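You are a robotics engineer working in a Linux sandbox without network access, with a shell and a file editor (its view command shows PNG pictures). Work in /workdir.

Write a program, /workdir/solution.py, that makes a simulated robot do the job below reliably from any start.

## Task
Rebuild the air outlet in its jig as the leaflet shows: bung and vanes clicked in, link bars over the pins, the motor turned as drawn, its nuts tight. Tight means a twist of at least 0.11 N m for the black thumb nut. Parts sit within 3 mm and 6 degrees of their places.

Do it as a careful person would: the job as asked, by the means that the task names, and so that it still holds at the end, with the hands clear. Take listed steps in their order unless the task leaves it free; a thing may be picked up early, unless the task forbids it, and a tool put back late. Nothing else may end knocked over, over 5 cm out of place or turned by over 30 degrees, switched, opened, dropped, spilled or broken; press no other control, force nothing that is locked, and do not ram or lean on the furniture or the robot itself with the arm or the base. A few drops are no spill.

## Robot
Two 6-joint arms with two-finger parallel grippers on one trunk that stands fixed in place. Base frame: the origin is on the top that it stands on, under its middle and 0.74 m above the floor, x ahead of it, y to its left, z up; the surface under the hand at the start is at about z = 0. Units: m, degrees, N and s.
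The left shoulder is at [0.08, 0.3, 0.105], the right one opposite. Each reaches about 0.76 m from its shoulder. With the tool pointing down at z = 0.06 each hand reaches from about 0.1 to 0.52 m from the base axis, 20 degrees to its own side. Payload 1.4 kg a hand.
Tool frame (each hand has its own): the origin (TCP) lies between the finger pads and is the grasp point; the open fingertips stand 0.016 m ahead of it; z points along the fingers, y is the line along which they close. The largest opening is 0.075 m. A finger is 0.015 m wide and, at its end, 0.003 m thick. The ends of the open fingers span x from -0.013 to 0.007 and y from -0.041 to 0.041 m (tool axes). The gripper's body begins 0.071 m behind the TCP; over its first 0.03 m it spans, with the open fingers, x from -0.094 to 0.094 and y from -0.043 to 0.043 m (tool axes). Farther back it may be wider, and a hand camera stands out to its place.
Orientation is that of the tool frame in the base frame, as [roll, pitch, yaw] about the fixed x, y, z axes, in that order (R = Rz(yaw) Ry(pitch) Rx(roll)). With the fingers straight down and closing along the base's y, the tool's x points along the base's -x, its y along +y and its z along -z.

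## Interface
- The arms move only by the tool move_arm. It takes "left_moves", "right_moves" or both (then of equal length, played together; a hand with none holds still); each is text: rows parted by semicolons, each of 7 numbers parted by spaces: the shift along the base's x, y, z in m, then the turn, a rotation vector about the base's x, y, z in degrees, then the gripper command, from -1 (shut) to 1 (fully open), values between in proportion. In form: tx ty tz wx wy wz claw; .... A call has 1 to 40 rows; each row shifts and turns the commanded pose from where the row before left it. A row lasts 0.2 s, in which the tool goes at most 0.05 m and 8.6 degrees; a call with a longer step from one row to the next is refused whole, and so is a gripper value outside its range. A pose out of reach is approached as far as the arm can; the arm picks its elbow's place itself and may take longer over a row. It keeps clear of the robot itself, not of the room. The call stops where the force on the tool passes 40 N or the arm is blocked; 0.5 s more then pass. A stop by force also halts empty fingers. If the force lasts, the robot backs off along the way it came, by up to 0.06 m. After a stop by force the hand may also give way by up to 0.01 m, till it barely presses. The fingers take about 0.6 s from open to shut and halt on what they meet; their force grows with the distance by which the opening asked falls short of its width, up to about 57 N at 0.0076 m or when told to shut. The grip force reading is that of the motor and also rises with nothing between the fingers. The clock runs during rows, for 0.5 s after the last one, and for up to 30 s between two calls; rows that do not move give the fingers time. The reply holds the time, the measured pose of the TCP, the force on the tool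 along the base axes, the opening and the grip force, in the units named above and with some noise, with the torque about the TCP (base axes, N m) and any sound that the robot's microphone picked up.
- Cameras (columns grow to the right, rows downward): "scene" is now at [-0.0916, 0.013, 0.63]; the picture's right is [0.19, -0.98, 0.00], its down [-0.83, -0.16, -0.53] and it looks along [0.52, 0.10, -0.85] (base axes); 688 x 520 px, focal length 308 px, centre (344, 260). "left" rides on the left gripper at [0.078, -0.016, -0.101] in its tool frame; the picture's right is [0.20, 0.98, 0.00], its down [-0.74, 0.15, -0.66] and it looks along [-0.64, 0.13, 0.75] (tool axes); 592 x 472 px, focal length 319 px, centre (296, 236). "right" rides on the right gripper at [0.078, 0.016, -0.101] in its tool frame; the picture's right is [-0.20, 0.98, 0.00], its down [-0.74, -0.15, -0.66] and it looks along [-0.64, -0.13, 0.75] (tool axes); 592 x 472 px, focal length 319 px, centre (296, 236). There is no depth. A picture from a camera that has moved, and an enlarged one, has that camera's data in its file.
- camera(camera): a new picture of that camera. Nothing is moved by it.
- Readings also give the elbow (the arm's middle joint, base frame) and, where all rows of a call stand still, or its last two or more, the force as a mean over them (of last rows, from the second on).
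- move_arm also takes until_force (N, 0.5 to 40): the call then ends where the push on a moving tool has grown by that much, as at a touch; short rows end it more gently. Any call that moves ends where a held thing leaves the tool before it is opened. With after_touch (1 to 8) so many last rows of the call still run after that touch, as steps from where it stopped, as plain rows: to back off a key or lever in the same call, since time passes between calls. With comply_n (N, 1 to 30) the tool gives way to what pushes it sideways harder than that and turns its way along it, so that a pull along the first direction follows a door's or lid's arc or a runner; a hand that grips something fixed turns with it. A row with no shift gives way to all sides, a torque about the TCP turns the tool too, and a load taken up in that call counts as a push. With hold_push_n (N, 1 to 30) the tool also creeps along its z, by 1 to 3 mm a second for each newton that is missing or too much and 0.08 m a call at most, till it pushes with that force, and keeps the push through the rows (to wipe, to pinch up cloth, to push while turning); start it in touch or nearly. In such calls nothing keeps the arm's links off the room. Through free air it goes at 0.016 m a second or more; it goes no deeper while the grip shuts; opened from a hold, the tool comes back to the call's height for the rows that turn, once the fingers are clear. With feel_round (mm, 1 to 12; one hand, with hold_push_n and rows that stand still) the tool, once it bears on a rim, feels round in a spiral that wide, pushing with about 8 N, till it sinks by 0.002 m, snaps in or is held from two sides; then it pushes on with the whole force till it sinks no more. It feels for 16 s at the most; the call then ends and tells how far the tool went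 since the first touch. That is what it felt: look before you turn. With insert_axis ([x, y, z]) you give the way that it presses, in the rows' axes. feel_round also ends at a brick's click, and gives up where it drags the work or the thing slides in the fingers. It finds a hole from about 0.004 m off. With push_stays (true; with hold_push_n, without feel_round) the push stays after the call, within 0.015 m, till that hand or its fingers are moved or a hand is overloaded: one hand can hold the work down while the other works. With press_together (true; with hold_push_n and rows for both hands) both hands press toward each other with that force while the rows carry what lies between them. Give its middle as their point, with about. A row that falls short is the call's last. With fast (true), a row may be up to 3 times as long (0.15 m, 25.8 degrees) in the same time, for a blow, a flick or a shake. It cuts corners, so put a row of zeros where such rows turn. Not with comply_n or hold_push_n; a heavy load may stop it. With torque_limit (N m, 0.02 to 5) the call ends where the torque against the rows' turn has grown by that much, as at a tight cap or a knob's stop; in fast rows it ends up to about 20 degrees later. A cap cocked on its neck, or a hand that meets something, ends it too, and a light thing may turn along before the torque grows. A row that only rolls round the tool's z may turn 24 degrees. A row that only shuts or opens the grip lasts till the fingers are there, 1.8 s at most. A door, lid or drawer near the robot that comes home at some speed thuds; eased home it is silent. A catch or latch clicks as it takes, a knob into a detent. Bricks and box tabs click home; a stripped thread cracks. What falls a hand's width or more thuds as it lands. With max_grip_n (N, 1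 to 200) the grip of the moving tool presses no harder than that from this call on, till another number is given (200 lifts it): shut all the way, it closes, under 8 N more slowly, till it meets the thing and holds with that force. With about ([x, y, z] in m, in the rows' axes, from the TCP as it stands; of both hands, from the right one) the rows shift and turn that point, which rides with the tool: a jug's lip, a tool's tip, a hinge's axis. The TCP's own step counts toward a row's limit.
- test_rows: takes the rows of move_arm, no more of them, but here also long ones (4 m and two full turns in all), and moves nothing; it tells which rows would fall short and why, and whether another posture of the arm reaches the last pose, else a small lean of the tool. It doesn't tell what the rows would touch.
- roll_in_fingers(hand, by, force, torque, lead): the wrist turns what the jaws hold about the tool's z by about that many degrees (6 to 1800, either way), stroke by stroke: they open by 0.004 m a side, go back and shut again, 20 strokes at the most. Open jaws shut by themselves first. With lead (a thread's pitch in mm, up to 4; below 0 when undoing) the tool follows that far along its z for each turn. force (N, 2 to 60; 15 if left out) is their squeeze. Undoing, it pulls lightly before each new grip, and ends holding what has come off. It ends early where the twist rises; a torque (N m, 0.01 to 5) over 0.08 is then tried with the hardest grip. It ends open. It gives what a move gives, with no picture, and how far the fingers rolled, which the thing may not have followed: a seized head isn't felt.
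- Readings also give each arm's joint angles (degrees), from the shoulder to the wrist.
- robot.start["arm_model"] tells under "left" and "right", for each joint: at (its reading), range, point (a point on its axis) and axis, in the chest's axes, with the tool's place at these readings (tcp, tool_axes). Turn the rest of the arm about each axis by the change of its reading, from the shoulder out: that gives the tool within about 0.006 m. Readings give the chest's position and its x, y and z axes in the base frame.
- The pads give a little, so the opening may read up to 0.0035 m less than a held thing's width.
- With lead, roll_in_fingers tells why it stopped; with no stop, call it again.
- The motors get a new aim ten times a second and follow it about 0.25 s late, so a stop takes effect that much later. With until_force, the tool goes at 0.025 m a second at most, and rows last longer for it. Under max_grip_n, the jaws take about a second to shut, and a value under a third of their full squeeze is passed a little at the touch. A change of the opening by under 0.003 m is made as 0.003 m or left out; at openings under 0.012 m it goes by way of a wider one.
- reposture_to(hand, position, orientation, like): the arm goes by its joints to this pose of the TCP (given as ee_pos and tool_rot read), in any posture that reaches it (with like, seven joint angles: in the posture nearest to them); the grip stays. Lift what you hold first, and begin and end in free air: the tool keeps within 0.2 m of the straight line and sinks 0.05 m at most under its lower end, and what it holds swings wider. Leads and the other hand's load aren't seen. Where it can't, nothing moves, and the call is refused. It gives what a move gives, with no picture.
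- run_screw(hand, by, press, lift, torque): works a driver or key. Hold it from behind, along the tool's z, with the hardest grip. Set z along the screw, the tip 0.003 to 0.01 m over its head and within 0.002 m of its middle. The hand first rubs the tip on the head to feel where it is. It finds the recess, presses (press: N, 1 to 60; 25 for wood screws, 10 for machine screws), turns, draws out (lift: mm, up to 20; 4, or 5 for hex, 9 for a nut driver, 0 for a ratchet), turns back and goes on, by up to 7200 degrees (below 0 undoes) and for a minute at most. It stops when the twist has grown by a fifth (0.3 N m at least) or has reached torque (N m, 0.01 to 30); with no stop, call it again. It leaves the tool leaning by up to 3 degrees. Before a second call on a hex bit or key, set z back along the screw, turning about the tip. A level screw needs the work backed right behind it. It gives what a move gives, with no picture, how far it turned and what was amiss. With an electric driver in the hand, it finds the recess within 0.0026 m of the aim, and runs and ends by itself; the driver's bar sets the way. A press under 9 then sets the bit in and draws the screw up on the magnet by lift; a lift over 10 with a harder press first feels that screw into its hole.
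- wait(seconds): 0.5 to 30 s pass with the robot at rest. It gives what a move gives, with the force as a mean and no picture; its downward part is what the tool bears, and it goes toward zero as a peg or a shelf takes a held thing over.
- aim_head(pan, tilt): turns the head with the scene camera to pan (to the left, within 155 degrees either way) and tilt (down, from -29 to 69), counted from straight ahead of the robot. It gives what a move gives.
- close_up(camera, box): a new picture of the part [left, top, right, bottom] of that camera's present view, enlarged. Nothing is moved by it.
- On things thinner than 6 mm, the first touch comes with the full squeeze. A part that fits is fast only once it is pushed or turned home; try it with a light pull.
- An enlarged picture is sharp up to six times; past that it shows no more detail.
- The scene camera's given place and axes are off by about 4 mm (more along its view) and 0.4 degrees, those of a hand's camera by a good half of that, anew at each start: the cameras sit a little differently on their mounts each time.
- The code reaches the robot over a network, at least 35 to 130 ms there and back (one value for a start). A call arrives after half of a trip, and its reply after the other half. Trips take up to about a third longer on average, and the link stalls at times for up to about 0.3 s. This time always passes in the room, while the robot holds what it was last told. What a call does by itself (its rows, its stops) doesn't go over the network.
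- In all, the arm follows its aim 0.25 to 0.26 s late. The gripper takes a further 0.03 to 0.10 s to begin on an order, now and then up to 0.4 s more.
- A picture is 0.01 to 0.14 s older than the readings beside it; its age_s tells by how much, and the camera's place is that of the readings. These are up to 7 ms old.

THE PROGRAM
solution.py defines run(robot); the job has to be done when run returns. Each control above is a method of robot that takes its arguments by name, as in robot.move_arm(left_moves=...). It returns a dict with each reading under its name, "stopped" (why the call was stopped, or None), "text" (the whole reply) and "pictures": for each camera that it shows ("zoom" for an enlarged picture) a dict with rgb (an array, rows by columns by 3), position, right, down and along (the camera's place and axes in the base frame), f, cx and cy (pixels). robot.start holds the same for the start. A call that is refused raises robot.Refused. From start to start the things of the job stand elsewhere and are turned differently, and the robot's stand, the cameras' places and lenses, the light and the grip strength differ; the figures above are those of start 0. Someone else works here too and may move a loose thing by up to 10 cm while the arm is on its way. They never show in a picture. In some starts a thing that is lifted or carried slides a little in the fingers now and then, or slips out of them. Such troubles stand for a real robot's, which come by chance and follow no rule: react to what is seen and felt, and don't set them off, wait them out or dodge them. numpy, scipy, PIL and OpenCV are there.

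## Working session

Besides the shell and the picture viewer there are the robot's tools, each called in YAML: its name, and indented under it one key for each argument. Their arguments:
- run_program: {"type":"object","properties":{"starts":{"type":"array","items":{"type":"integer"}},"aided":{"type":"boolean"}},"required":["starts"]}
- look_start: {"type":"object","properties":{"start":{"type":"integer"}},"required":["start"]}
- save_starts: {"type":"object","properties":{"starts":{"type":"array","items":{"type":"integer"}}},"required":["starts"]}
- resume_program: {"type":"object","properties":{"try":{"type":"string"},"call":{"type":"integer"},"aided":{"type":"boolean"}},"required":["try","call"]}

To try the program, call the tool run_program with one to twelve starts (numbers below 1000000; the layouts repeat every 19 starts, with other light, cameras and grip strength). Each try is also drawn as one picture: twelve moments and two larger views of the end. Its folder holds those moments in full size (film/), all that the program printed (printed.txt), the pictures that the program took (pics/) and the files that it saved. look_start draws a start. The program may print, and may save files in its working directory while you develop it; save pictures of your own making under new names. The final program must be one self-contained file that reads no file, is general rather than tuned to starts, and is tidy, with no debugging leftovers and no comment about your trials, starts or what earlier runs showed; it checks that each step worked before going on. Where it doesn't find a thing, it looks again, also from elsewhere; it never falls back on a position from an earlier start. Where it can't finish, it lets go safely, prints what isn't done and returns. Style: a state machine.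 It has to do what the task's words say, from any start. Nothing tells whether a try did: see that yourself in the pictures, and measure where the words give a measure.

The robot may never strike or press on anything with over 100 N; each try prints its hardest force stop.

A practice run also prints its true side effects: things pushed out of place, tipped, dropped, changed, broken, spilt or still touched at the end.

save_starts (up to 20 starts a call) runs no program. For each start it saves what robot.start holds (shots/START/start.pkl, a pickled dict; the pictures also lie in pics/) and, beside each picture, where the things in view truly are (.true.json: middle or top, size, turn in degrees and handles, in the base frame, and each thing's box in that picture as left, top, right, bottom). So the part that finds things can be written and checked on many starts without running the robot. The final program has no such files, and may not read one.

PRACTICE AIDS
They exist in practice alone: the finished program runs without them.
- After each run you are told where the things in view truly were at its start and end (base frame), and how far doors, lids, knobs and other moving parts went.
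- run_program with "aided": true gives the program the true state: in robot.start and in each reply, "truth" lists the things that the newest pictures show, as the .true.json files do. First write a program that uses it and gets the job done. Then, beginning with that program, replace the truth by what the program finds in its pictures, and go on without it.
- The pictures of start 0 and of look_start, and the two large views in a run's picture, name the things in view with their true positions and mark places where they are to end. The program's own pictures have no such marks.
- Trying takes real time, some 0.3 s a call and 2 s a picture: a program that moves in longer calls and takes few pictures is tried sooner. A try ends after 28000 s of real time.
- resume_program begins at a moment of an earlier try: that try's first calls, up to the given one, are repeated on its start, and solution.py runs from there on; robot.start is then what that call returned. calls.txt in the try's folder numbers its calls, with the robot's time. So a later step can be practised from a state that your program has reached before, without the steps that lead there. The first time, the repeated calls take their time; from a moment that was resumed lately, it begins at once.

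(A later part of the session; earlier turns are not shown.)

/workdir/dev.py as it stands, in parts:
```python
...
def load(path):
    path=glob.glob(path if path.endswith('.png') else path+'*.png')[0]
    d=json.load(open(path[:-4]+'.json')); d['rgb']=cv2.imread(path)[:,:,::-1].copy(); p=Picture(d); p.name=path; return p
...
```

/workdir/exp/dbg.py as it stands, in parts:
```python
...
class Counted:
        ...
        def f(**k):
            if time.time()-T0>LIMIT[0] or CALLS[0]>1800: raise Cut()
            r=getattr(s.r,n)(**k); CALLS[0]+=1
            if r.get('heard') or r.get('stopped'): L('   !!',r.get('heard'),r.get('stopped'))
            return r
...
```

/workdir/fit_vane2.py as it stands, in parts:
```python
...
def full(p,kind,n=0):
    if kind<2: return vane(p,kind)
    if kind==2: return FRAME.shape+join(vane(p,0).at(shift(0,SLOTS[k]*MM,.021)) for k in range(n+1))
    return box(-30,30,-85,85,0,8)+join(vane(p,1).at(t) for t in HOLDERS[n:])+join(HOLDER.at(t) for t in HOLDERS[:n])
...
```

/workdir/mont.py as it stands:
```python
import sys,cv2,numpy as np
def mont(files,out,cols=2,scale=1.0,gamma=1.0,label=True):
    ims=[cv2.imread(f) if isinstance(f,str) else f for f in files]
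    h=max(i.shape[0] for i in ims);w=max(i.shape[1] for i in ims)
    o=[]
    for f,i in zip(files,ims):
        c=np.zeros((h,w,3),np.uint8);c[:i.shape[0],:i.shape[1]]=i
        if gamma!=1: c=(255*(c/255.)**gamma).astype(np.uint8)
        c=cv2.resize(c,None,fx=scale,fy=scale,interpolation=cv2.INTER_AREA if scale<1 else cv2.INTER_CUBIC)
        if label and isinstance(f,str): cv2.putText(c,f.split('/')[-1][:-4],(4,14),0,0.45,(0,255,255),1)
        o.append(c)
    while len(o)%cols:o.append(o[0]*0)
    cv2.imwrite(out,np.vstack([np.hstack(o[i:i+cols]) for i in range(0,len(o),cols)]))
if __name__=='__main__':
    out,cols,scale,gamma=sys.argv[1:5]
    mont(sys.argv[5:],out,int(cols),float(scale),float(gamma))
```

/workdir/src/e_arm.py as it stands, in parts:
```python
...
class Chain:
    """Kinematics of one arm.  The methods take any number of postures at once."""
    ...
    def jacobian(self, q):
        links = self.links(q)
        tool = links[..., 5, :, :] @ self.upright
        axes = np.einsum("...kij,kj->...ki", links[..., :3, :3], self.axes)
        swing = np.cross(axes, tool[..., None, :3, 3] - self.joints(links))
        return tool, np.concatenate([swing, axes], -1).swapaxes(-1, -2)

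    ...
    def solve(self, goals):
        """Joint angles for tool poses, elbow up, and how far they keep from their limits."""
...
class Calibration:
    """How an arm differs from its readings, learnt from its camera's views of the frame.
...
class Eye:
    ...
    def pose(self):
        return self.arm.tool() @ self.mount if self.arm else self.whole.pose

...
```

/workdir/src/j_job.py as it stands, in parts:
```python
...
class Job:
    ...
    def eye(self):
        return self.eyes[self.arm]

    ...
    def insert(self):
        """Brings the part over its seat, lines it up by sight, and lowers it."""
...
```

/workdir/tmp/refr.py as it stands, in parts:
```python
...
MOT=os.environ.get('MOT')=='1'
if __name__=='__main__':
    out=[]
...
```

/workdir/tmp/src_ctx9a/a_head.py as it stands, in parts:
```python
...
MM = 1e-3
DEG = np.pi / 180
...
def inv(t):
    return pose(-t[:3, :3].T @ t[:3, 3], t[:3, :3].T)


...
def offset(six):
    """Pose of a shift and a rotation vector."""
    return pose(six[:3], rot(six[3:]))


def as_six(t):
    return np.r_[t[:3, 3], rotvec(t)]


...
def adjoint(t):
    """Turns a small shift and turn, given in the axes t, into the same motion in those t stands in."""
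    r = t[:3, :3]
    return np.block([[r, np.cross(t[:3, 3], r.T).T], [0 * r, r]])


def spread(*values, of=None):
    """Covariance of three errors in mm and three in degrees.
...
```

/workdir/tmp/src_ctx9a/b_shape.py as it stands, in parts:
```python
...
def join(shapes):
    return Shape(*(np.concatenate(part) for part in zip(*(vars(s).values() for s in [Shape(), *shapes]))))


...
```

```bash
cd /workdir; cat > tmp/mod.py <<'E'
"""compares kinematic error models on recorded frame fits"""
import sys; sys.path.insert(0,'.')
from dev import *
np.set_printoptions(linewidth=220,formatter={'float':lambda v:'%5.1f'%v})
R=[r for f in('a','b') for r in pickle.load(open('tmp/fr_%s.pkl'%f,'rb')) if r['ok'] and r['best'][0]>.88 and r['best'][1]>140]
G={}
for r in R: G.setdefault((r['run'],r['obs']['side']),[]).append(r['obs'])
PLAY=Calibration.PLAY
def predict(x,c,q,slack,mode):
    tool,J=c.jacobian(q); Jz=J[:,2,:]
    d=x[12:18]; rest=x[18:24]*Jz-PLAY*slack
    if mode=='A': T=c.tool(q+d+rest)
    elif mode=='B':
        T=c.tool(q+d+rest); T[:,:3,3]-=(c.tool(q+d)-tool)[:,:3,3]
    elif mode=='C':  # wrist part only is compensated
        w=x[24:30]*(0,0,0,1,1,1); T=c.tool(q+d+w+rest); T[:,:3,3]-=(c.tool(q+w)-tool)[:,:3,3]
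    elif mode[0]=='D':  # damped joint-space compensation
        lam=float(mode[1:]); W=np.array([1,1,1,.2,.2,.2])
        e=np.einsum('nij,j->ni',J,d)*(1,1,1,0,0,0)*W; A=J*W[:,None]
        dq=np.einsum('nji,nj->ni',A,np.linalg.solve(A@A.swapaxes(1,2)+lam**2*np.eye(6),e[...,None])[...,0])
        T=c.tool(q+d-dq+rest)
    elif mode=='E':  # compensated at the start posture by j1..j3 only = const offsets, wide prior
        T=c.tool(q+d+rest)
    return c.foot@offset(x[:6])@inv(c.foot)@T@offset(x[6:12])
def fit(obs,side,mode):
    c=Chain(dict(arm_model=obs[0]['model']),side); q=np.array([o['q'] for o in obs]); sl=np.array([o['slack'] for o in obs])
    sd=np.r_[np.array([11,11,7])*MM,np.array([.7,.7,.9])*DEG,np.full(3,.5*MM),np.full(3,.2*DEG),np.full(6,(6 if mode=='E' else 2)*DEG),np.full(6,1.5*DEG),np.full(6,2*DEG)]
    Ws=[]
    for o,T,J in zip(obs,*c.jacobian(q)):
        S=adjoint(inv(o['frame'])@pose(T[:3,3]))@J
        Ws.append(np.linalg.cholesky(np.linalg.inv(o['cov']+spread(.05,.05,.05,.02,.02,.02)+S@S.T*(.12*DEG)**2)).T)
    def res(z):
        T=predict(z*sd,c,q,sl,mode)
        return np.concatenate([W@as_six(inv(inv(t@o['mount'])@o['frame'])@o['pose']) for W,t,o in zip(Ws,T,obs)])
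    z=np.zeros(30)
    for it in range(4):
        r=res(z); J=np.array([(res(z+1e-3*e)-r)/1e-3 for e in np.eye(30)]).T
        H=J.T@J+np.eye(30); z=z-np.linalg.solve(H,J.T@r+z)
    r=res(z); return r@r+z@z+np.linalg.slogdet(H)[1],r@r/len(r),z*sd
if __name__=='__main__':
    modes=sys.argv[1:]; tot=np.zeros(len(modes))
    for (run,side),obs in G.items():
        if len(obs)<12: continue
        F=[fit(obs,side,m) for m in modes]; tot+=[f[0] for f in F]
        print(run[-2:],side[0],len(obs),' '.join('%5.0f'%f[0] for f in F),'| chi %.2f'%F[0][1],'foot',F[0][2][:3]*1000,F[1][2][:3]*1000,'d',np.degrees(F[1][2][12:18]))
    print(tot)
E
python3 tmp/mod.py A B C D0.03 E
```

```text
45 l 19   242   369   248   355   249 | chi 1.30 foot [ -8.9  -7.5  -3.8] [ -4.8  -5.5  -8.2] d [  1.9  -1.0   0.6   0.0   1.4  -2.8]
45 r 22   155   306   162   307   166 | chi 0.40 foot [  7.4   1.5  -0.8] [  8.4  -3.0   4.6] d [ -1.4   0.1  -0.5   0.0   1.8   1.2]
46 l 20   244   308   248   303   251 | chi 1.25 foot [ 16.7   1.3  -6.8] [ 11.5   3.2   5.0] d [  0.5   2.5   2.0  -3.0  -0.1  -1.2]
46 r 22   224   259   209   255   235 | chi 0.94 foot [  9.5   3.9  -4.2] [ 12.4   0.7  -1.4] d [ -1.2   0.8   0.5  -0.5  -0.7   1.6]
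47 l 20   231   242   239   237   241 | chi 1.18 foot [  6.1   3.7  -6.5] [  4.0   7.1  -0.8] d [  1.7   0.4   0.4   0.0   1.6  -0.0]
47 r 21   142   280   148   285   154 | chi 0.35 foot [-14.9   6.0  -3.2] [-11.6   3.0 -10.9] d [  0.5  -0.2   0.8   0.2  -3.1   1.9]
48 l 20   189   233   191   231   199 | chi 0.80 foot [ 19.6   5.6  -5.6] [ 18.7   4.9   2.4] d [  0.1   2.1   1.2  -2.1  -1.3   0.6]
48 r 20   221   558   224   553   233 | chi 1.02 foot [  9.6   5.5  -1.9] [ 12.8   1.4   6.1] d [ -1.5  -0.6   0.2  -0.1   2.4   0.1]
49 r 23   167   231   175   222   176 | chi 0.46 foot [ -5.3   9.1   0.9] [ -5.4   9.6  -7.5] d [  0.1  -0.2   0.1  -0.3   0.7   2.8]
49 l 14   180   250   182   242   185 | chi 1.06 foot [  2.8  11.2  -5.5] [  0.8  14.8  -1.2] d [ -1.1   0.5  -0.0   0.1  -0.9   4.6]
50 r 29   370   630   377   609   382 | chi 1.56 foot [ 11.8   3.2  -2.3] [ 10.9   1.5   2.8] d [ -0.7   2.1   0.8  -2.4   1.6  -2.0]
33 l 21   242   295   249   284   252 | chi 1.20 foot [  7.1   0.2  -6.7] [  2.5   0.7   2.7] d [  0.5   2.2   1.3  -2.7  -0.3   0.3]
33 r 19   186   244   179   227   198 | chi 0.74 foot [ -1.1   1.0  -2.2] [  2.0  -2.1  -7.1] d [ -0.2  -1.0   0.5   1.8  -2.6  -0.3]
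34 l 16   158   167   160   166   170 | chi 0.83 foot [-13.7  -8.7  -4.1] [-10.5  -7.9  -5.7] d [ -0.1  -0.0  -0.0  -0.3   0.1  -0.2]
34 r 17   135   300   143   295   147 | chi 0.42 foot [  1.8  -6.7  -0.4] [  1.0  -6.0  -3.4] d [  1.2  -0.1  -0.5   1.8  -2.3   0.4]
35 l 20   234   264   240   260   243 | chi 1.18 foot [  4.3   0.7  -9.2] [  2.2   1.0   1.4] d [  0.3   1.5   0.9  -1.9  -0.3   0.5]
35 r 20   151   363   161   353   162 | chi 0.49 foot [ -9.0   2.1  -2.0] [-10.9   4.5  -5.4] d [  0.4   0.0   0.3  -1.5  -1.4  -1.4]
37 l 17   207   247   209   234   217 | chi 1.14 foot [-20.6   3.1  -7.0] [ -9.0   0.4 -10.3] d [ -2.2  -0.8   0.1  -0.8  -1.7   0.3]
37 r 24   155   285   163   279   163 | chi 0.33 foot [ -2.6   5.2   2.3] [ -3.7   5.8  -2.7] d [ -0.2  -0.5  -0.5  -0.1   0.5  -4.5]
51 r 18   322   830   277  1076   317 | chi 1.68 foot [ 45.3  -2.4  -3.5] [ 43.4   3.4  14.3] d [ -0.4  11.5   8.5 -16.4  -0.8  -2.0]
51 l 16   181   188   176   187   190 | chi 0.95 foot [  9.7  -1.5  -3.2] [  5.8   0.1   3.5] d [  1.1   0.7   0.4  -0.8   1.4  -2.2]
52 l 17   205   247   209   237   215 | chi 1.05 foot [ 32.4   5.0  -7.5] [ 26.6   7.9   0.4] d [ -0.8   1.0   1.2  -1.1  -0.9  -1.2]
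52 r 21   177   229   169   223   188 | chi 0.58 foot [  8.2  10.9  -2.6] [ 10.4   9.6  -8.1] d [  0.4  -0.4   0.5   1.4  -2.4  -0.4]
53 l 18   173   184   176   180   185 | chi 0.86 foot [ -0.2   1.6  -4.5] [  2.0   1.9  -7.3] d [ -0.7   0.2   0.1  -0.4  -0.0  -0.5]
53 r 22   185   392   183   373   196 | chi 0.66 foot [  9.1   3.5  -0.2] [  9.7   6.1  -3.0] d [  0.6  -0.1  -0.0   0.9  -2.0  -0.8]
54 l 19   215   254   223   254   226 | chi 1.11 foot [ 11.8  -3.9  -5.7] [  9.6  -4.0   2.0] d [ -1.0   1.4   0.9  -1.6  -0.6  -0.8]
54 r 20   134   262   143   254   145 | chi 0.36 foot [ -8.4  -3.2  -2.2] [ -3.8  -3.1  -7.4] d [  0.6  -0.5   0.9  -1.0  -2.2  -0.4]
55 l 20   208   234   214   232   216 | chi 0.97 foot [ 16.7  -4.0  -6.7] [ 13.5  -1.1  -0.8] d [  1.3   0.8   0.2  -0.1   1.7  -3.1]
55 r 21   195   247   185   234   207 | chi 0.77 foot [  6.5   0.2  -0.3] [  8.1  -0.9  -3.8] d [ -0.3  -0.4  -0.1  -0.3  -1.6   0.2]
56 r 20   248   295   222   305   255 | chi 1.16 foot [ -5.7  -3.2   2.6] [ -4.9  -1.1   1.0] d [ -1.1  -1.4  -0.4  -0.0   1.2  -5.4]
56 l 17   184   203   188   202   193 | chi 0.89 foot [-19.4  -2.8 -13.1] [-12.4  -6.9  -7.5] d [ -1.3  -1.2  -0.5  -0.4  -2.0   1.2]
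38 l 20   248   348   253   332   257 | chi 1.30 foot [-11.9   0.1  -3.7] [ -5.2  -2.0 -10.7] d [  0.9  -2.0   0.3   0.3  -1.6  -0.5]
38 r 21   167   371   170   378   179 | chi 0.55 foot [ -6.3  -1.5  -1.1] [ -7.0  -0.4  -5.3] d [  0.8   0.3   1.5  -2.8  -2.0   1.2]
40 l 20   216   270   222   270   226 | chi 1.06 foot [ 12.6  -8.1  -5.2] [ 11.6  -8.1   3.7] d [ -1.2   1.1   0.8  -1.3  -1.1  -2.1]
40 r 19   155   552   161   482   162 | chi 0.45 foot [ 22.1  -8.6  -5.6] [ 29.4 -13.0  -3.8] d [ -1.3   5.3   5.2  -7.3  -1.2   1.4]
41 l 18   205   342   209   312   214 | chi 1.09 foot [-16.4   5.1  -7.2] [ -4.7   4.5 -13.4] d [ -1.4   0.3   1.0  -3.4  -1.0  -1.0]
41 r 15   124   324   129   315   132 | chi 0.33 foot [ -4.1   8.2  -3.1] [ -3.3  12.1   1.8] d [ -1.4  -0.9  -0.5  -0.9   3.3   1.5]
43 l 25   254   341   262   328   262 | chi 1.02 foot [ -4.8   4.9  -4.1] [ -1.4   3.2  -3.2] d [ -1.1  -1.0  -0.2  -0.2  -1.7   4.2]
[7627.8 11945.7 7677.6 11872.5 7988.3]
```

```bash
cd /workdir; ls; wc -l src/*
```

```text
build.py
dev.py
dry.py
ed.py
exp
fit_boards.py
fit_fingers.py
fit_frame.py
fit_more.py
fit_motor.py
fit_parts.py
fit_vane.py
fit_vane2.py
fr1.py
fr2.py
fr3.py
fr4.py
fr5.py
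fr6.py
fr7.py
fr8.py
kin.py
lib0.py
mock.py
mont.py
pics
runs
shots
snap.py
solution.py
src
start0
t1.py
tmp
   112 src/a_head.py
   187 src/b_shape.py
   147 src/c_models.py
   343 src/d_fit.py
   363 src/e_arm.py
   117 src/f_kinds.py
   144 src/g_world.py
   213 src/h_plan.py
   103 src/i_scout.py
   498 src/j_job.py
  2227 total
```

```bash
cd /workdir; cat src/a_head.py src/e_arm.py
```

```text
"""Rebuilds the air conditioner outlet in its jig: bung, vanes, link bars, motor, nuts.

Parts are found in the pictures by fitting the outlines of small 3-D models.  The hand
cameras see the held part and the outlet frame together, and the arms are steered by
the difference between the two, with their joint friction made up for.  Units: m, rad.
"""
from contextlib import suppress
from enum import Enum, auto

import cv2
import numpy as np
from scipy import ndimage
from scipy.linalg import block_diag
from scipy.sparse.csgraph import dijkstra
from scipy.spatial import ConvexHull
from scipy.spatial.transform import Rotation

MM = 1e-3
DEG = np.pi / 180
EX, EY, EZ = np.eye(3)
OPEN = 75 * MM
RANDOM = np.random.default_rng(0)


# ---------------------------------------------------------------------------- poses

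def rot(vector):
    """Rotation matrix of a rotation vector."""
    return cv2.Rodrigues(np.array(vector, float))[0]


def rotvec(matrix):
    return Rotation.from_matrix(matrix[:3, :3]).as_rotvec()


def square(matrix):
    """The rotation nearest to a matrix of rounded numbers."""
    return Rotation.from_matrix(np.array(matrix, float)).as_matrix()


def unit(v):
    v = np.asarray(v, float)
    return v / (np.linalg.norm(v, axis=-1, keepdims=True) + 1e-12)


def wrap(angle):
    return (angle + np.pi) % (2 * np.pi) - np.pi


def pose(position=(0, 0, 0), rotation=None):
    t = np.eye(4)
    t[:3, 3] = position
    if rotation is not None:
        t[:3, :3] = rotation
    return t


def shift(x=0.0, y=0.0, z=0.0):
    return pose((x, y, z))


def turn(axis, angle):
    return pose(rotation=rot(np.asarray(axis) * angle))


def flat_pose(x, y, z, yaw):
    """The pose, or poses, of a thing that is only turned about the vertical."""
    x, y, z, yaw = np.broadcast_arrays(x, y, z, yaw)
    c, s, o = np.cos(yaw), np.sin(yaw), np.zeros(x.shape)
    return np.stack([c, -s, o, x, s, c, o, y, o, o, o + 1, z, o, o, o, o + 1], -1).reshape(x.shape + (4, 4))


def yaw_of(t):
    return np.arctan2(t[1, 0], t[0, 0])


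def inv(t):
    return pose(-t[:3, :3].T @ t[:3, 3], t[:3, :3].T)


def apply(t, points):
    return np.asarray(points, float) @ t[:3, :3].T + t[:3, 3]


def offset(six):
    """Pose of a shift and a rotation vector."""
    return pose(six[:3], rot(six[3:]))


def as_six(t):
    return np.r_[t[:3, 3], rotvec(t)]


def close_to(a, b, distance, angle):
    """Whether two poses differ by less than a distance along each axis and an angle."""
    return np.all(np.abs(a[:3, 3] - b[:3, 3]) < distance) and np.linalg.norm(rotvec(inv(a) @ b)) < angle


def adjoint(t):
    """Turns a small shift and turn, given in the axes t, into the same motion in those t stands in."""
    r = t[:3, :3]
    return np.block([[r, np.cross(t[:3, 3], r.T).T], [0 * r, r]])


def spread(*values, of=None):
    """Covariance of three errors in mm and three in degrees.

    They are along and about a thing's own axes or, given its pose, the axes it stands in.
    """
    axes = np.kron(np.eye(2), np.eye(3) if of is None else of[:3, :3])
    return axes.T @ np.diag(np.square(np.multiply(values, [MM, MM, MM, DEG, DEG, DEG]))) @ axes


# ----------------------------------------------------------------------------- arms

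class Setback(Exception):
    """Something did not go as it should."""


class Stopped(Setback):
    """The robot ended a move early."""


class Chain:
    """Kinematics of one arm.  The methods take any number of postures at once."""

    USED = [0, 1, 3, 4, 5, 6]
    JOINTS = np.array([(0, 0, 0), (20, 0, 105), (20, 0, 369), (-40, 0, 614), (-40, 0, 688), (-40, 0, 688)]) * MM
    WRIST = np.array([-44, 0, -166.3]) * MM

    def __init__(self, start, side, foot=np.eye(4), tip=np.eye(4)):
        model = start["arm_model"][side]
        self.sign = 1 if side == "left" else -1
        self.range = np.radians(model["range"])[self.USED]
        self.foot = shift(*np.round(model["point"][0][:2], 3)) @ foot
        self.points = apply(self.foot, self.JOINTS)
        self.axes = np.array([-self.sign * EZ, EY, EY, EY, -self.sign * EX, EY]) @ self.foot[:3, :3].T
        self.upright = self.foot @ pose(self.JOINTS[5], rot(self.sign * EX * 90 * DEG)) @ pose(-self.WRIST) @ tip
        self.twists = np.zeros((6, 4, 4))
        self.twists[:, :3, :3] = np.cross(np.eye(3), self.axes[:, None])
        self.twists[:, :3, 3] = np.cross(self.points, self.axes)

    def links(self, q):
        """How each link has moved from the upright posture."""
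        angle = np.asarray(q)[..., None, None]
        t = np.eye(4) + np.sin(angle) * self.twists + (1 - np.cos(angle)) * (self.twists @ self.twists)
        for k in range(1, 6):
            t[..., k, :, :] = t[..., k - 1, :, :] @ t[..., k, :, :]
        return t

    def tool(self, q):
        return self.links(q)[..., 5, :, :] @ self.upright

    def joints(self, links):
        return np.einsum("...kij,kj->...ki", links[..., :3, :3], self.points) + links[..., :3, 3]

    def jacobian(self, q):
        links = self.links(q)
        tool = links[..., 5, :, :] @ self.upright
        axes = np.einsum("...kij,kj->...ki", links[..., :3, :3], self.axes)
        swing = np.cross(axes, tool[..., None, :3, 3] - self.joints(links))
        return tool, np.concatenate([swing, axes], -1).swapaxes(-1, -2)

    def balls(self, q, gap, load=np.zeros((0, 4))):
        """Middles and radii of the balls that cover the arm, its gripper and a load (balls in tool axes)."""
        links = self.links(q)
        frames = [links[..., k, :, :] @ self.foot for k in range(5)] + [links[..., 5, :, :] @ self.upright]
        groups = [np.multiply(g, (MM, MM * self.sign, MM, MM)) for g in LINK_BALLS + [GRIPPER_BALLS]]
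        groups += [FINGER_BALLS, load]
        middles = [g[:, :3] @ t[..., :3, :3].swapaxes(-1, -2) + t[..., None, :3, 3]
                   for g, t in zip(groups, frames + frames[-1:] * 2)]
        middles[6] += np.multiply.outer(gap, np.sign(FINGER_BALLS[:, 1:2]) / 2) * frames[5][..., None, :3, 1]
        return np.concatenate(middles, -2), np.concatenate(groups)[:, 3]

    def solve(self, goals):
        """Joint angles for tool poses, elbow up, and how far they keep from their limits."""
        moved = inv(self.foot) @ goals @ inv(self.upright) @ self.foot
        x, y, z = np.moveaxis(moved[..., :3, :3] @ self.JOINTS[5] + moved[..., :3, 3], -1, 0)
        bearing = np.arctan2(y, x)
        c, s = np.cos(bearing)[..., None], np.sin(bearing)[..., None]
        first, second, third = np.moveaxis(moved[..., :3, :3], -2, 0) * -self.sign
        first, second = c * first + s * second, c * second - s * first
        pitch = np.arctan2(first[..., 1], third[..., 1])
        sway = np.arccos(np.clip(-self.sign * second[..., 1], -1, 1))
        roll = np.arctan2(second[..., 0], -second[..., 2])
        shoulder, elbow, knuckle, wrist = self.JOINTS[1:5] @ (1, 0, 1j)
        upper, fore = elbow - shoulder, knuckle - elbow
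        reach = np.hypot(x, y) + 1j * z - (wrist - knuckle) * np.exp(-1j * pitch) - shoulder
        cosine = (abs(reach) ** 2 - abs(upper) ** 2 - abs(fore) ** 2) / abs(2 * upper * fore)
        bend = np.angle(fore / upper) + np.arccos(np.clip(cosine, -1, 1))
        lean = np.angle((upper + fore * np.exp(-1j * bend)) / reach)
        q = np.stack([-self.sign * bearing, lean, bend, wrap(pitch - lean - bend), sway, roll], -1)
        room = np.minimum(q - self.range[:, 0], self.range[:, 1] - q).min(-1)
        return q, np.minimum(room, 2 * (0.96 - cosine))


class Calibration:
    """How an arm differs from its readings, learnt from its camera's views of the frame.

    The unknowns, six each: the place of its foot, that of its tip, the joints' offsets,
    their sag, which grows with the tool's lever, and a rest that fades as the arm moves on.
    """

    PLAY = np.array([0.19, 0.07, 0.07, 0.07, 0.16, 0.08]) * DEG
    REST = 0.12 * DEG

    def __init__(self, start, side):
        self.start, self.side = start, side
        self.chain = Chain(start, side)
        self.foot = self.chain.foot
        self.x = np.zeros(30)
        self.doubt = block_diag(spread(11, 11, 7, 0.7, 0.7, 0.9), spread(0.5, 0.5, 0.5, 0.2, 0.2, 0.2),
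                                *(np.eye(6) * v ** 2 for v in (2 * DEG, 1.5 * DEG, self.REST)))
        self.slack = np.zeros(6)

    def error(self, q, slack):
        offsets, sag, rest = self.x[12:].reshape(3, 6)
        return offsets + sag * self.chain.jacobian(q)[1][..., 2, :] + rest - self.PLAY * slack

    def moved(self, by):
        self.slack = np.clip(self.slack + by / self.PLAY, -1, 1)
        kept = np.exp(-np.abs(by).max() / (30 * DEG))
        self.x[24:] *= kept
        self.doubt[24:] *= kept
        self.doubt[:, 24:] *= kept
        self.doubt[24:, 24:] += np.eye(6) * (1 - kept ** 2) * self.REST ** 2

    def expect(self, q, mount, thing):
        """A thing's pose in the camera's axes, and how it changes with the unknowns."""
        def motion(origin):
            return adjoint(inv(thing) @ origin)

        tool, jacobian = self.chain.jacobian(q + self.error(q, self.slack))
        joints = motion(pose(tool[:3, 3])) @ jacobian
        return inv(tool @ mount) @ thing, -np.hstack([motion(self.foot), motion(tool), joints,
                                                      joints * jacobian[2], joints])

    def observe(self, q, mount, frame, fit):
        noise = fit.covariance + spread(0.05, 0.05, 0.05, 0.02, 0.02, 0.02)
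        before = self.x
        for _ in range(3):
            seen, slope = self.expect(q, mount, frame)
            gain = self.doubt @ slope.T @ np.linalg.inv(slope @ self.doubt @ slope.T + noise)
            self.x = before + gain @ (as_six(inv(seen) @ fit.pose) + slope @ (self.x - before))
            self.chain = Chain(self.start, self.side, offset(self.x[:6]), offset(self.x[6:12]))
        self.doubt = self.doubt - gain @ slope @ self.doubt
        self.doubt = (self.doubt + self.doubt.T) / 2


class Arm:
    """One arm: what it reads, what it was last told, and how its joints trail that.

    A joint comes to rest a dead band short of its aim, so each aim is set that much
    ahead of the angle wanted.  The band and a bias are learnt from every free move.
    Tool poses given to or by an arm are true ones, as far as the calibration knows.
    """

    BAND = np.array([0.5, 1.1, 1.0, 1.5, 1.15, 0.95]) * DEG
    STIFFNESS = np.array([80, 80, 80, 10, 10, 10])

    def __init__(self, robot, side):
        self.robot, self.side = robot, side
        self.motors, self.calibration = Chain(robot.start, side), Calibration(robot.start, side)
        self.q, self.claw = np.radians(robot.start[side + "_joint angles"])[Chain.USED], 1.0
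        self.lag = np.c_[np.zeros(6), self.BAND]
        self.lag_doubt = np.eye(2) * (self.BAND[:, None, None] * 0.4) ** 2
        self.clicked, self.trail, self.mishaps = False, [], []
        self.take(robot.start)
        self.aim = self.motors.tool(self.q)

    def take(self, reply):
        """Takes the readings; the finer ones of the tool's place sharpen the angles."""
        q = np.radians(reply[self.side + "_joint angles"])[Chain.USED]
        tool, jacobian = self.motors.jacobian(q)
        swing, miss = jacobian[:3], reply[self.side + "_ee_pos"] - tool[:3, 3]
        self.set_angles(q + swing.T @ np.linalg.solve(swing @ swing.T + 0.02 * np.eye(3), miss))
        self.gap = reply[self.side + "_finger_gap"]
        self.torque = np.array(reply[self.side + "_wrist_torque"])
        self.clicked |= any(word in str(reply.get("heard")) for word in ("snap", "click"))
        self.reply = reply

    def set_angles(self, q):
        self.calibration.moved(q - self.q)
        self.q = q

    @property
    def chain(self):
        return self.calibration.chain

    def true_angles(self):
        return self.q + self.calibration.error(self.q, self.calibration.slack)

    def tool(self):
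        return self.chain.tool(self.true_angles())

    def balls(self):
        return self.chain.balls(self.true_angles(), self.gap)

    def postures(self, tools):
        path, room = self.chain.solve(np.array(tools))
        if room.min() < 0:
            raise Setback("the %s arm does not reach there" % self.side)
        return path

    def steer(self, goal, step=6 * MM, **options):
        """Moves the tool along a straight line."""
        first = self.tool()
        move, twist = goal[:3, 3] - first[:3, 3], rotvec(goal @ inv(first))
        n = int(max(np.linalg.norm(move) / step, np.linalg.norm(twist) * 0.2 / step)) + 1
        self.follow(self.postures([pose(first[:3, 3] + s * move, rot(s * twist) @ first[:3, :3])
                                   for s in np.arange(1, n + 1) / n]), **options)

    def approach(self, goal, run_up, distance, angle, tries=3):
        """Steers to a pose.  Joints stick in small moves, so a miss is mended with a new run-up."""
        for k in range(tries):
            if close_to(self.tool(), goal, distance, angle):
                break
            if np.linalg.norm(goal[:3, 3] - self.tool()[:3, 3]) < 0.6 * np.linalg.norm(run_up) or k:
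                self.steer(pose(-run_up) @ goal)
            self.steer(goal)

    def travel(self, way):
        """Goes from posture to posture, slowing down at each."""
        path = []
        for a, b in zip(way, way[1:]):
            tips = self.chain.tool(np.linspace(a, b, 6))[:, :3, 3]
            length = np.linalg.norm(np.diff(tips, axis=0), axis=1).sum()
            s = np.linspace(0, 1, int(max(length / 0.022, np.abs(b - a).max() / (5 * DEG))) + 3)[1:, None]
            path += list(a + (b - a) * (s - 0.11 * np.sin(2 * np.pi * s)))
        self.follow(np.array(path), rest=3)

    def send(self, aims, **options):
        """Moves the aim through some poses, in rows that are rounded as the robot rounds them."""
        rows = []
        for aim in aims:
            move, twist = aim[:3, 3] - self.aim[:3, 3], rotvec(aim @ inv(self.aim)) / DEG
            n = int(max(np.linalg.norm(move) / 0.048, np.linalg.norm(twist) / 8.3)) + 1
            row = np.r_[(move / n).round(4), (twist / n).round(2), self.claw]
            rows += [" ".join("%.4f" % v for v in row)] * n
            self.aim = pose(self.aim[:3, 3] + n * row[:3], rot(n * row[3:6] * DEG) @ self.aim[:3, :3])
        for k in range(0, len(rows), 40):
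            self.take(self.robot.move_arm(**{self.side + "_moves": ";".join(rows[k:k + 40])}, **options))
            trouble = self.reply["stopped"] or ("out of reach" in self.reply["text"] and "a pose is out of reach")
            if trouble:
                self.reset_aim()
                raise Stopped(trouble)

    def reset_aim(self):
        """Sets an aim that is no longer known to where the tool is."""
        self.aim = self.motors.tool(self.q)
        with suppress(self.robot.Refused):
            self.take(self.robot.reposture_to(
                hand=self.side, position=self.aim[:3, 3].tolist(), like=self.reply[self.side + "_joint angles"],
                orientation=Rotation.from_matrix(self.aim[:3, :3]).as_euler("xyz", degrees=True).tolist()))
        self.lag[:, 0] = 0
        self.lag_doubt[:, 0, 0] += (0.7 * self.BAND) ** 2

    def give(self, q, force, point):
        """How far the aims have to lead the joints for a force (N) at a point."""
        tool, jacobian = self.chain.jacobian(q)
        return jacobian.T @ np.r_[force, np.cross(point - tool[:3, 3], force)] / self.STIFFNESS

    def follow(self, path, rest=2, free=True, give=0, **options):
        """Goes through true postures, with all joints starting and arriving together."""
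        begin = self.true_angles()
        steps = np.diff(np.vstack([begin, path]), axis=0)
        ways = np.clip(steps * min(len(steps), 4) / (0.12 * DEG), -1, 1) ** 3
        slack = self.calibration.slack + (ways - self.calibration.slack) * np.abs(ways)
        angles = path - self.calibration.error(self.q + path - begin, slack)
        leads = self.lag[:, 0] + self.lag[:, 1] * ways + give
        aims = np.vstack([self.q + leads[0], angles + leads] + [angles[-1] + leads[-1]] * rest)
        aims = np.clip(aims, *(self.chain.range + (0.01, -0.01)).T)
        before = self.q
        self.send(self.motors.tool(aims), **options)
        if free and np.abs(angles[-1] - self.q).max() > 4 * DEG:
            self.reset_aim()
        elif free:
            last_leg = np.abs(np.sum(steps * (np.cumprod((steps * steps[-1] > 0)[::-1], 0)[::-1]), 0))
            self.learn(aims[-1], ways[-1], np.minimum(last_leg, np.abs(self.q - before) + last_leg / 2),
                       np.abs(steps).sum(0))

    def press(self, goal, force, point=None):
        """Leans on something: aims as far past a tool pose as gives a force (N) at a point."""
        wanted = self.postures(goal)
        give = self.give(wanted, force, goal[:3, 3] if point is None else point)
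        ways = np.linalg.lstsq(self.chain.jacobian(wanted)[1], np.r_[unit(force), 0, 0, 0], rcond=0.01)[0] * 2 * MM
        lead = self.lag[:, 0] + self.lag[:, 1] * np.clip(ways / (0.12 * DEG), -1, 1) ** 3
        aim = self.motors.tool(self.q + wanted - self.true_angles() + give + lead)
        self.send([self.aim @ offset(as_six(inv(self.aim) @ aim) * s) for s in (1 / 3, 2 / 3, 1, 1)])

    def learn(self, aim, ways, last_leg, travel):
        for j in range(6):
            doubt, h = self.lag_doubt[j], np.array([1.0, ways[j]])
            doubt += np.diag([0.02, 0.015]) * self.BAND[j] ** 2 * min(travel[j] / (5 * DEG) + 0.15, 1.5)
            if abs(ways[j]) == 1 and last_leg[j] > 0.15 * DEG:
                noise = (0.1 * self.BAND[j]) ** 2 * (1 + (0.5 * DEG / last_leg[j]) ** 2)
                miss = aim[j] - self.q[j] - h @ self.lag[j]
                gain = doubt @ h / max(h @ doubt @ h + noise, (miss / 3) ** 2)
                self.lag[j] += gain * miss
                doubt -= np.outer(gain, h @ doubt)
        self.lag[:, 1] = np.clip(self.lag[:, 1], 0.3 * self.BAND, 2.2 * self.BAND)

    def grip(self, gap, **options):
        """Sets the fingers.  If something keeps them from opening, they are not left to bear on it."""
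        self.claw = float(np.clip(2 * gap / OPEN - 1, -1, 1))
        self.send([self.aim] * 2, **options)
        if 5 * MM < self.gap < min(gap, OPEN) - 3.5 * MM:
            self.grip(self.gap - 2.5 * MM)


class Eye:
    """A camera.  On a hand, its true place follows from the calibration and from its fingers."""

    def __init__(self, robot, name, arm=None):
        self.robot, self.name, self.arm = robot, name, arm
        self.whole = Picture(robot.start["pictures"][name])
        self.cast = self.whole.cast()
        if arm:
            self.mount = self.told_mount = inv(arm.motors.tool(arm.q)) @ self.whole.pose
            self.whole.mask(fingers(0.04).at(inv(self.mount)), 5 * MM)

    def pose(self):
        return self.arm.tool() @ self.mount if self.arm else self.whole.pose

    def look(self, points=None, most=4.0):
        """A new picture, enlarged so far that it just holds the points (base axes)."""
        size = self.whole.size
        if points is not None:
            pixels = np.clip(self.whole.project(apply(inv(self.pose()), points)), 0, size)
            low, high = pixels.min(0), pixels.max(0)
            half = size / 2 * max(np.max((high - low) / size), 1 / most)
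            middle = np.clip((low + high) / 2, half, size - half)
        if points is None or half[0] > 0.45 * size[0]:
            picture = Picture(self.robot.camera(camera=self.name)["pictures"][self.name])
        else:
            frame = [int(v) for v in np.r_[middle - half, middle + half]]
            picture = Picture(self.robot.close_up(camera=self.name, box=frame)["pictures"]["zoom"])
        picture.tints -= np.float32(self.cast)
        if self.arm:
            self.arm.set_angles(self.arm.motors.solve(picture.pose @ inv(self.told_mount))[0])
            picture.pose = self.pose()
            picture.hide(fingers(self.arm.gap).at(inv(self.mount)))
        return picture

    def find_mount(self):
        """Finds where the camera sits from its view of the open fingers."""
        shape, told = fingers(self.arm.gap), inv(self.told_mount)
        picture = self.look(apply(self.arm.tool(), np.array([(0, -52, 22), (0, 52, 22), (0, 0, -20)]) * MM))
        picture.cover = Shape()
        doubt = spread(2.5, 2.5, 2.5, 0.25, 0.25, 0.25)
        fits = [fit_shape(shape, [picture], told @ shift(*start), doubt, reach=(20, 12, 8, 4, 3), prior=told)
                for start in 3 * MM * np.vstack([(0, 0, 0), np.eye(3), -np.eye(3)])]
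        fit = max(fits, key=lambda f: f.support)
        if fit.support > 0.6:
            self.mount = inv(fit.pose)
        return fit.support > 0.6

    def find_frame(self, picture, model, frame, obstacles):
        """Fits the frame in a picture just taken and, if it fits, learns from that."""
        calibration = self.arm.calibration
        guess, slope = calibration.expect(self.arm.q, self.mount, frame)
        doubt = slope @ calibration.doubt @ slope.T
        wide = 4 * doubt + spread(2, 2, 2, 1, 1, 1)
        fit = fit_shape(model.shape, [picture], guess, wide, obstacles, (10, 6, 4, 3))
        if fit.support < 0.8 or np.trace(doubt[:3, :3]) > (5 * MM) ** 2:
            other = locate(model, picture, guess, doubt + spread(2, 2, 2, 0.7, 0.7, 0.7), obstacles, 2500)
            other = fit_shape(model.shape, [picture], other.pose, wide, obstacles, (4, 3))
            fit = max(fit, other, key=lambda f: f.support)
        self.last = fit
        if fit.support < 0.65 or fit.count < 40:
            return False
        calibration.observe(self.arm.q, self.mount, frame, fit)
        picture.pose = self.pose()
        return True
```

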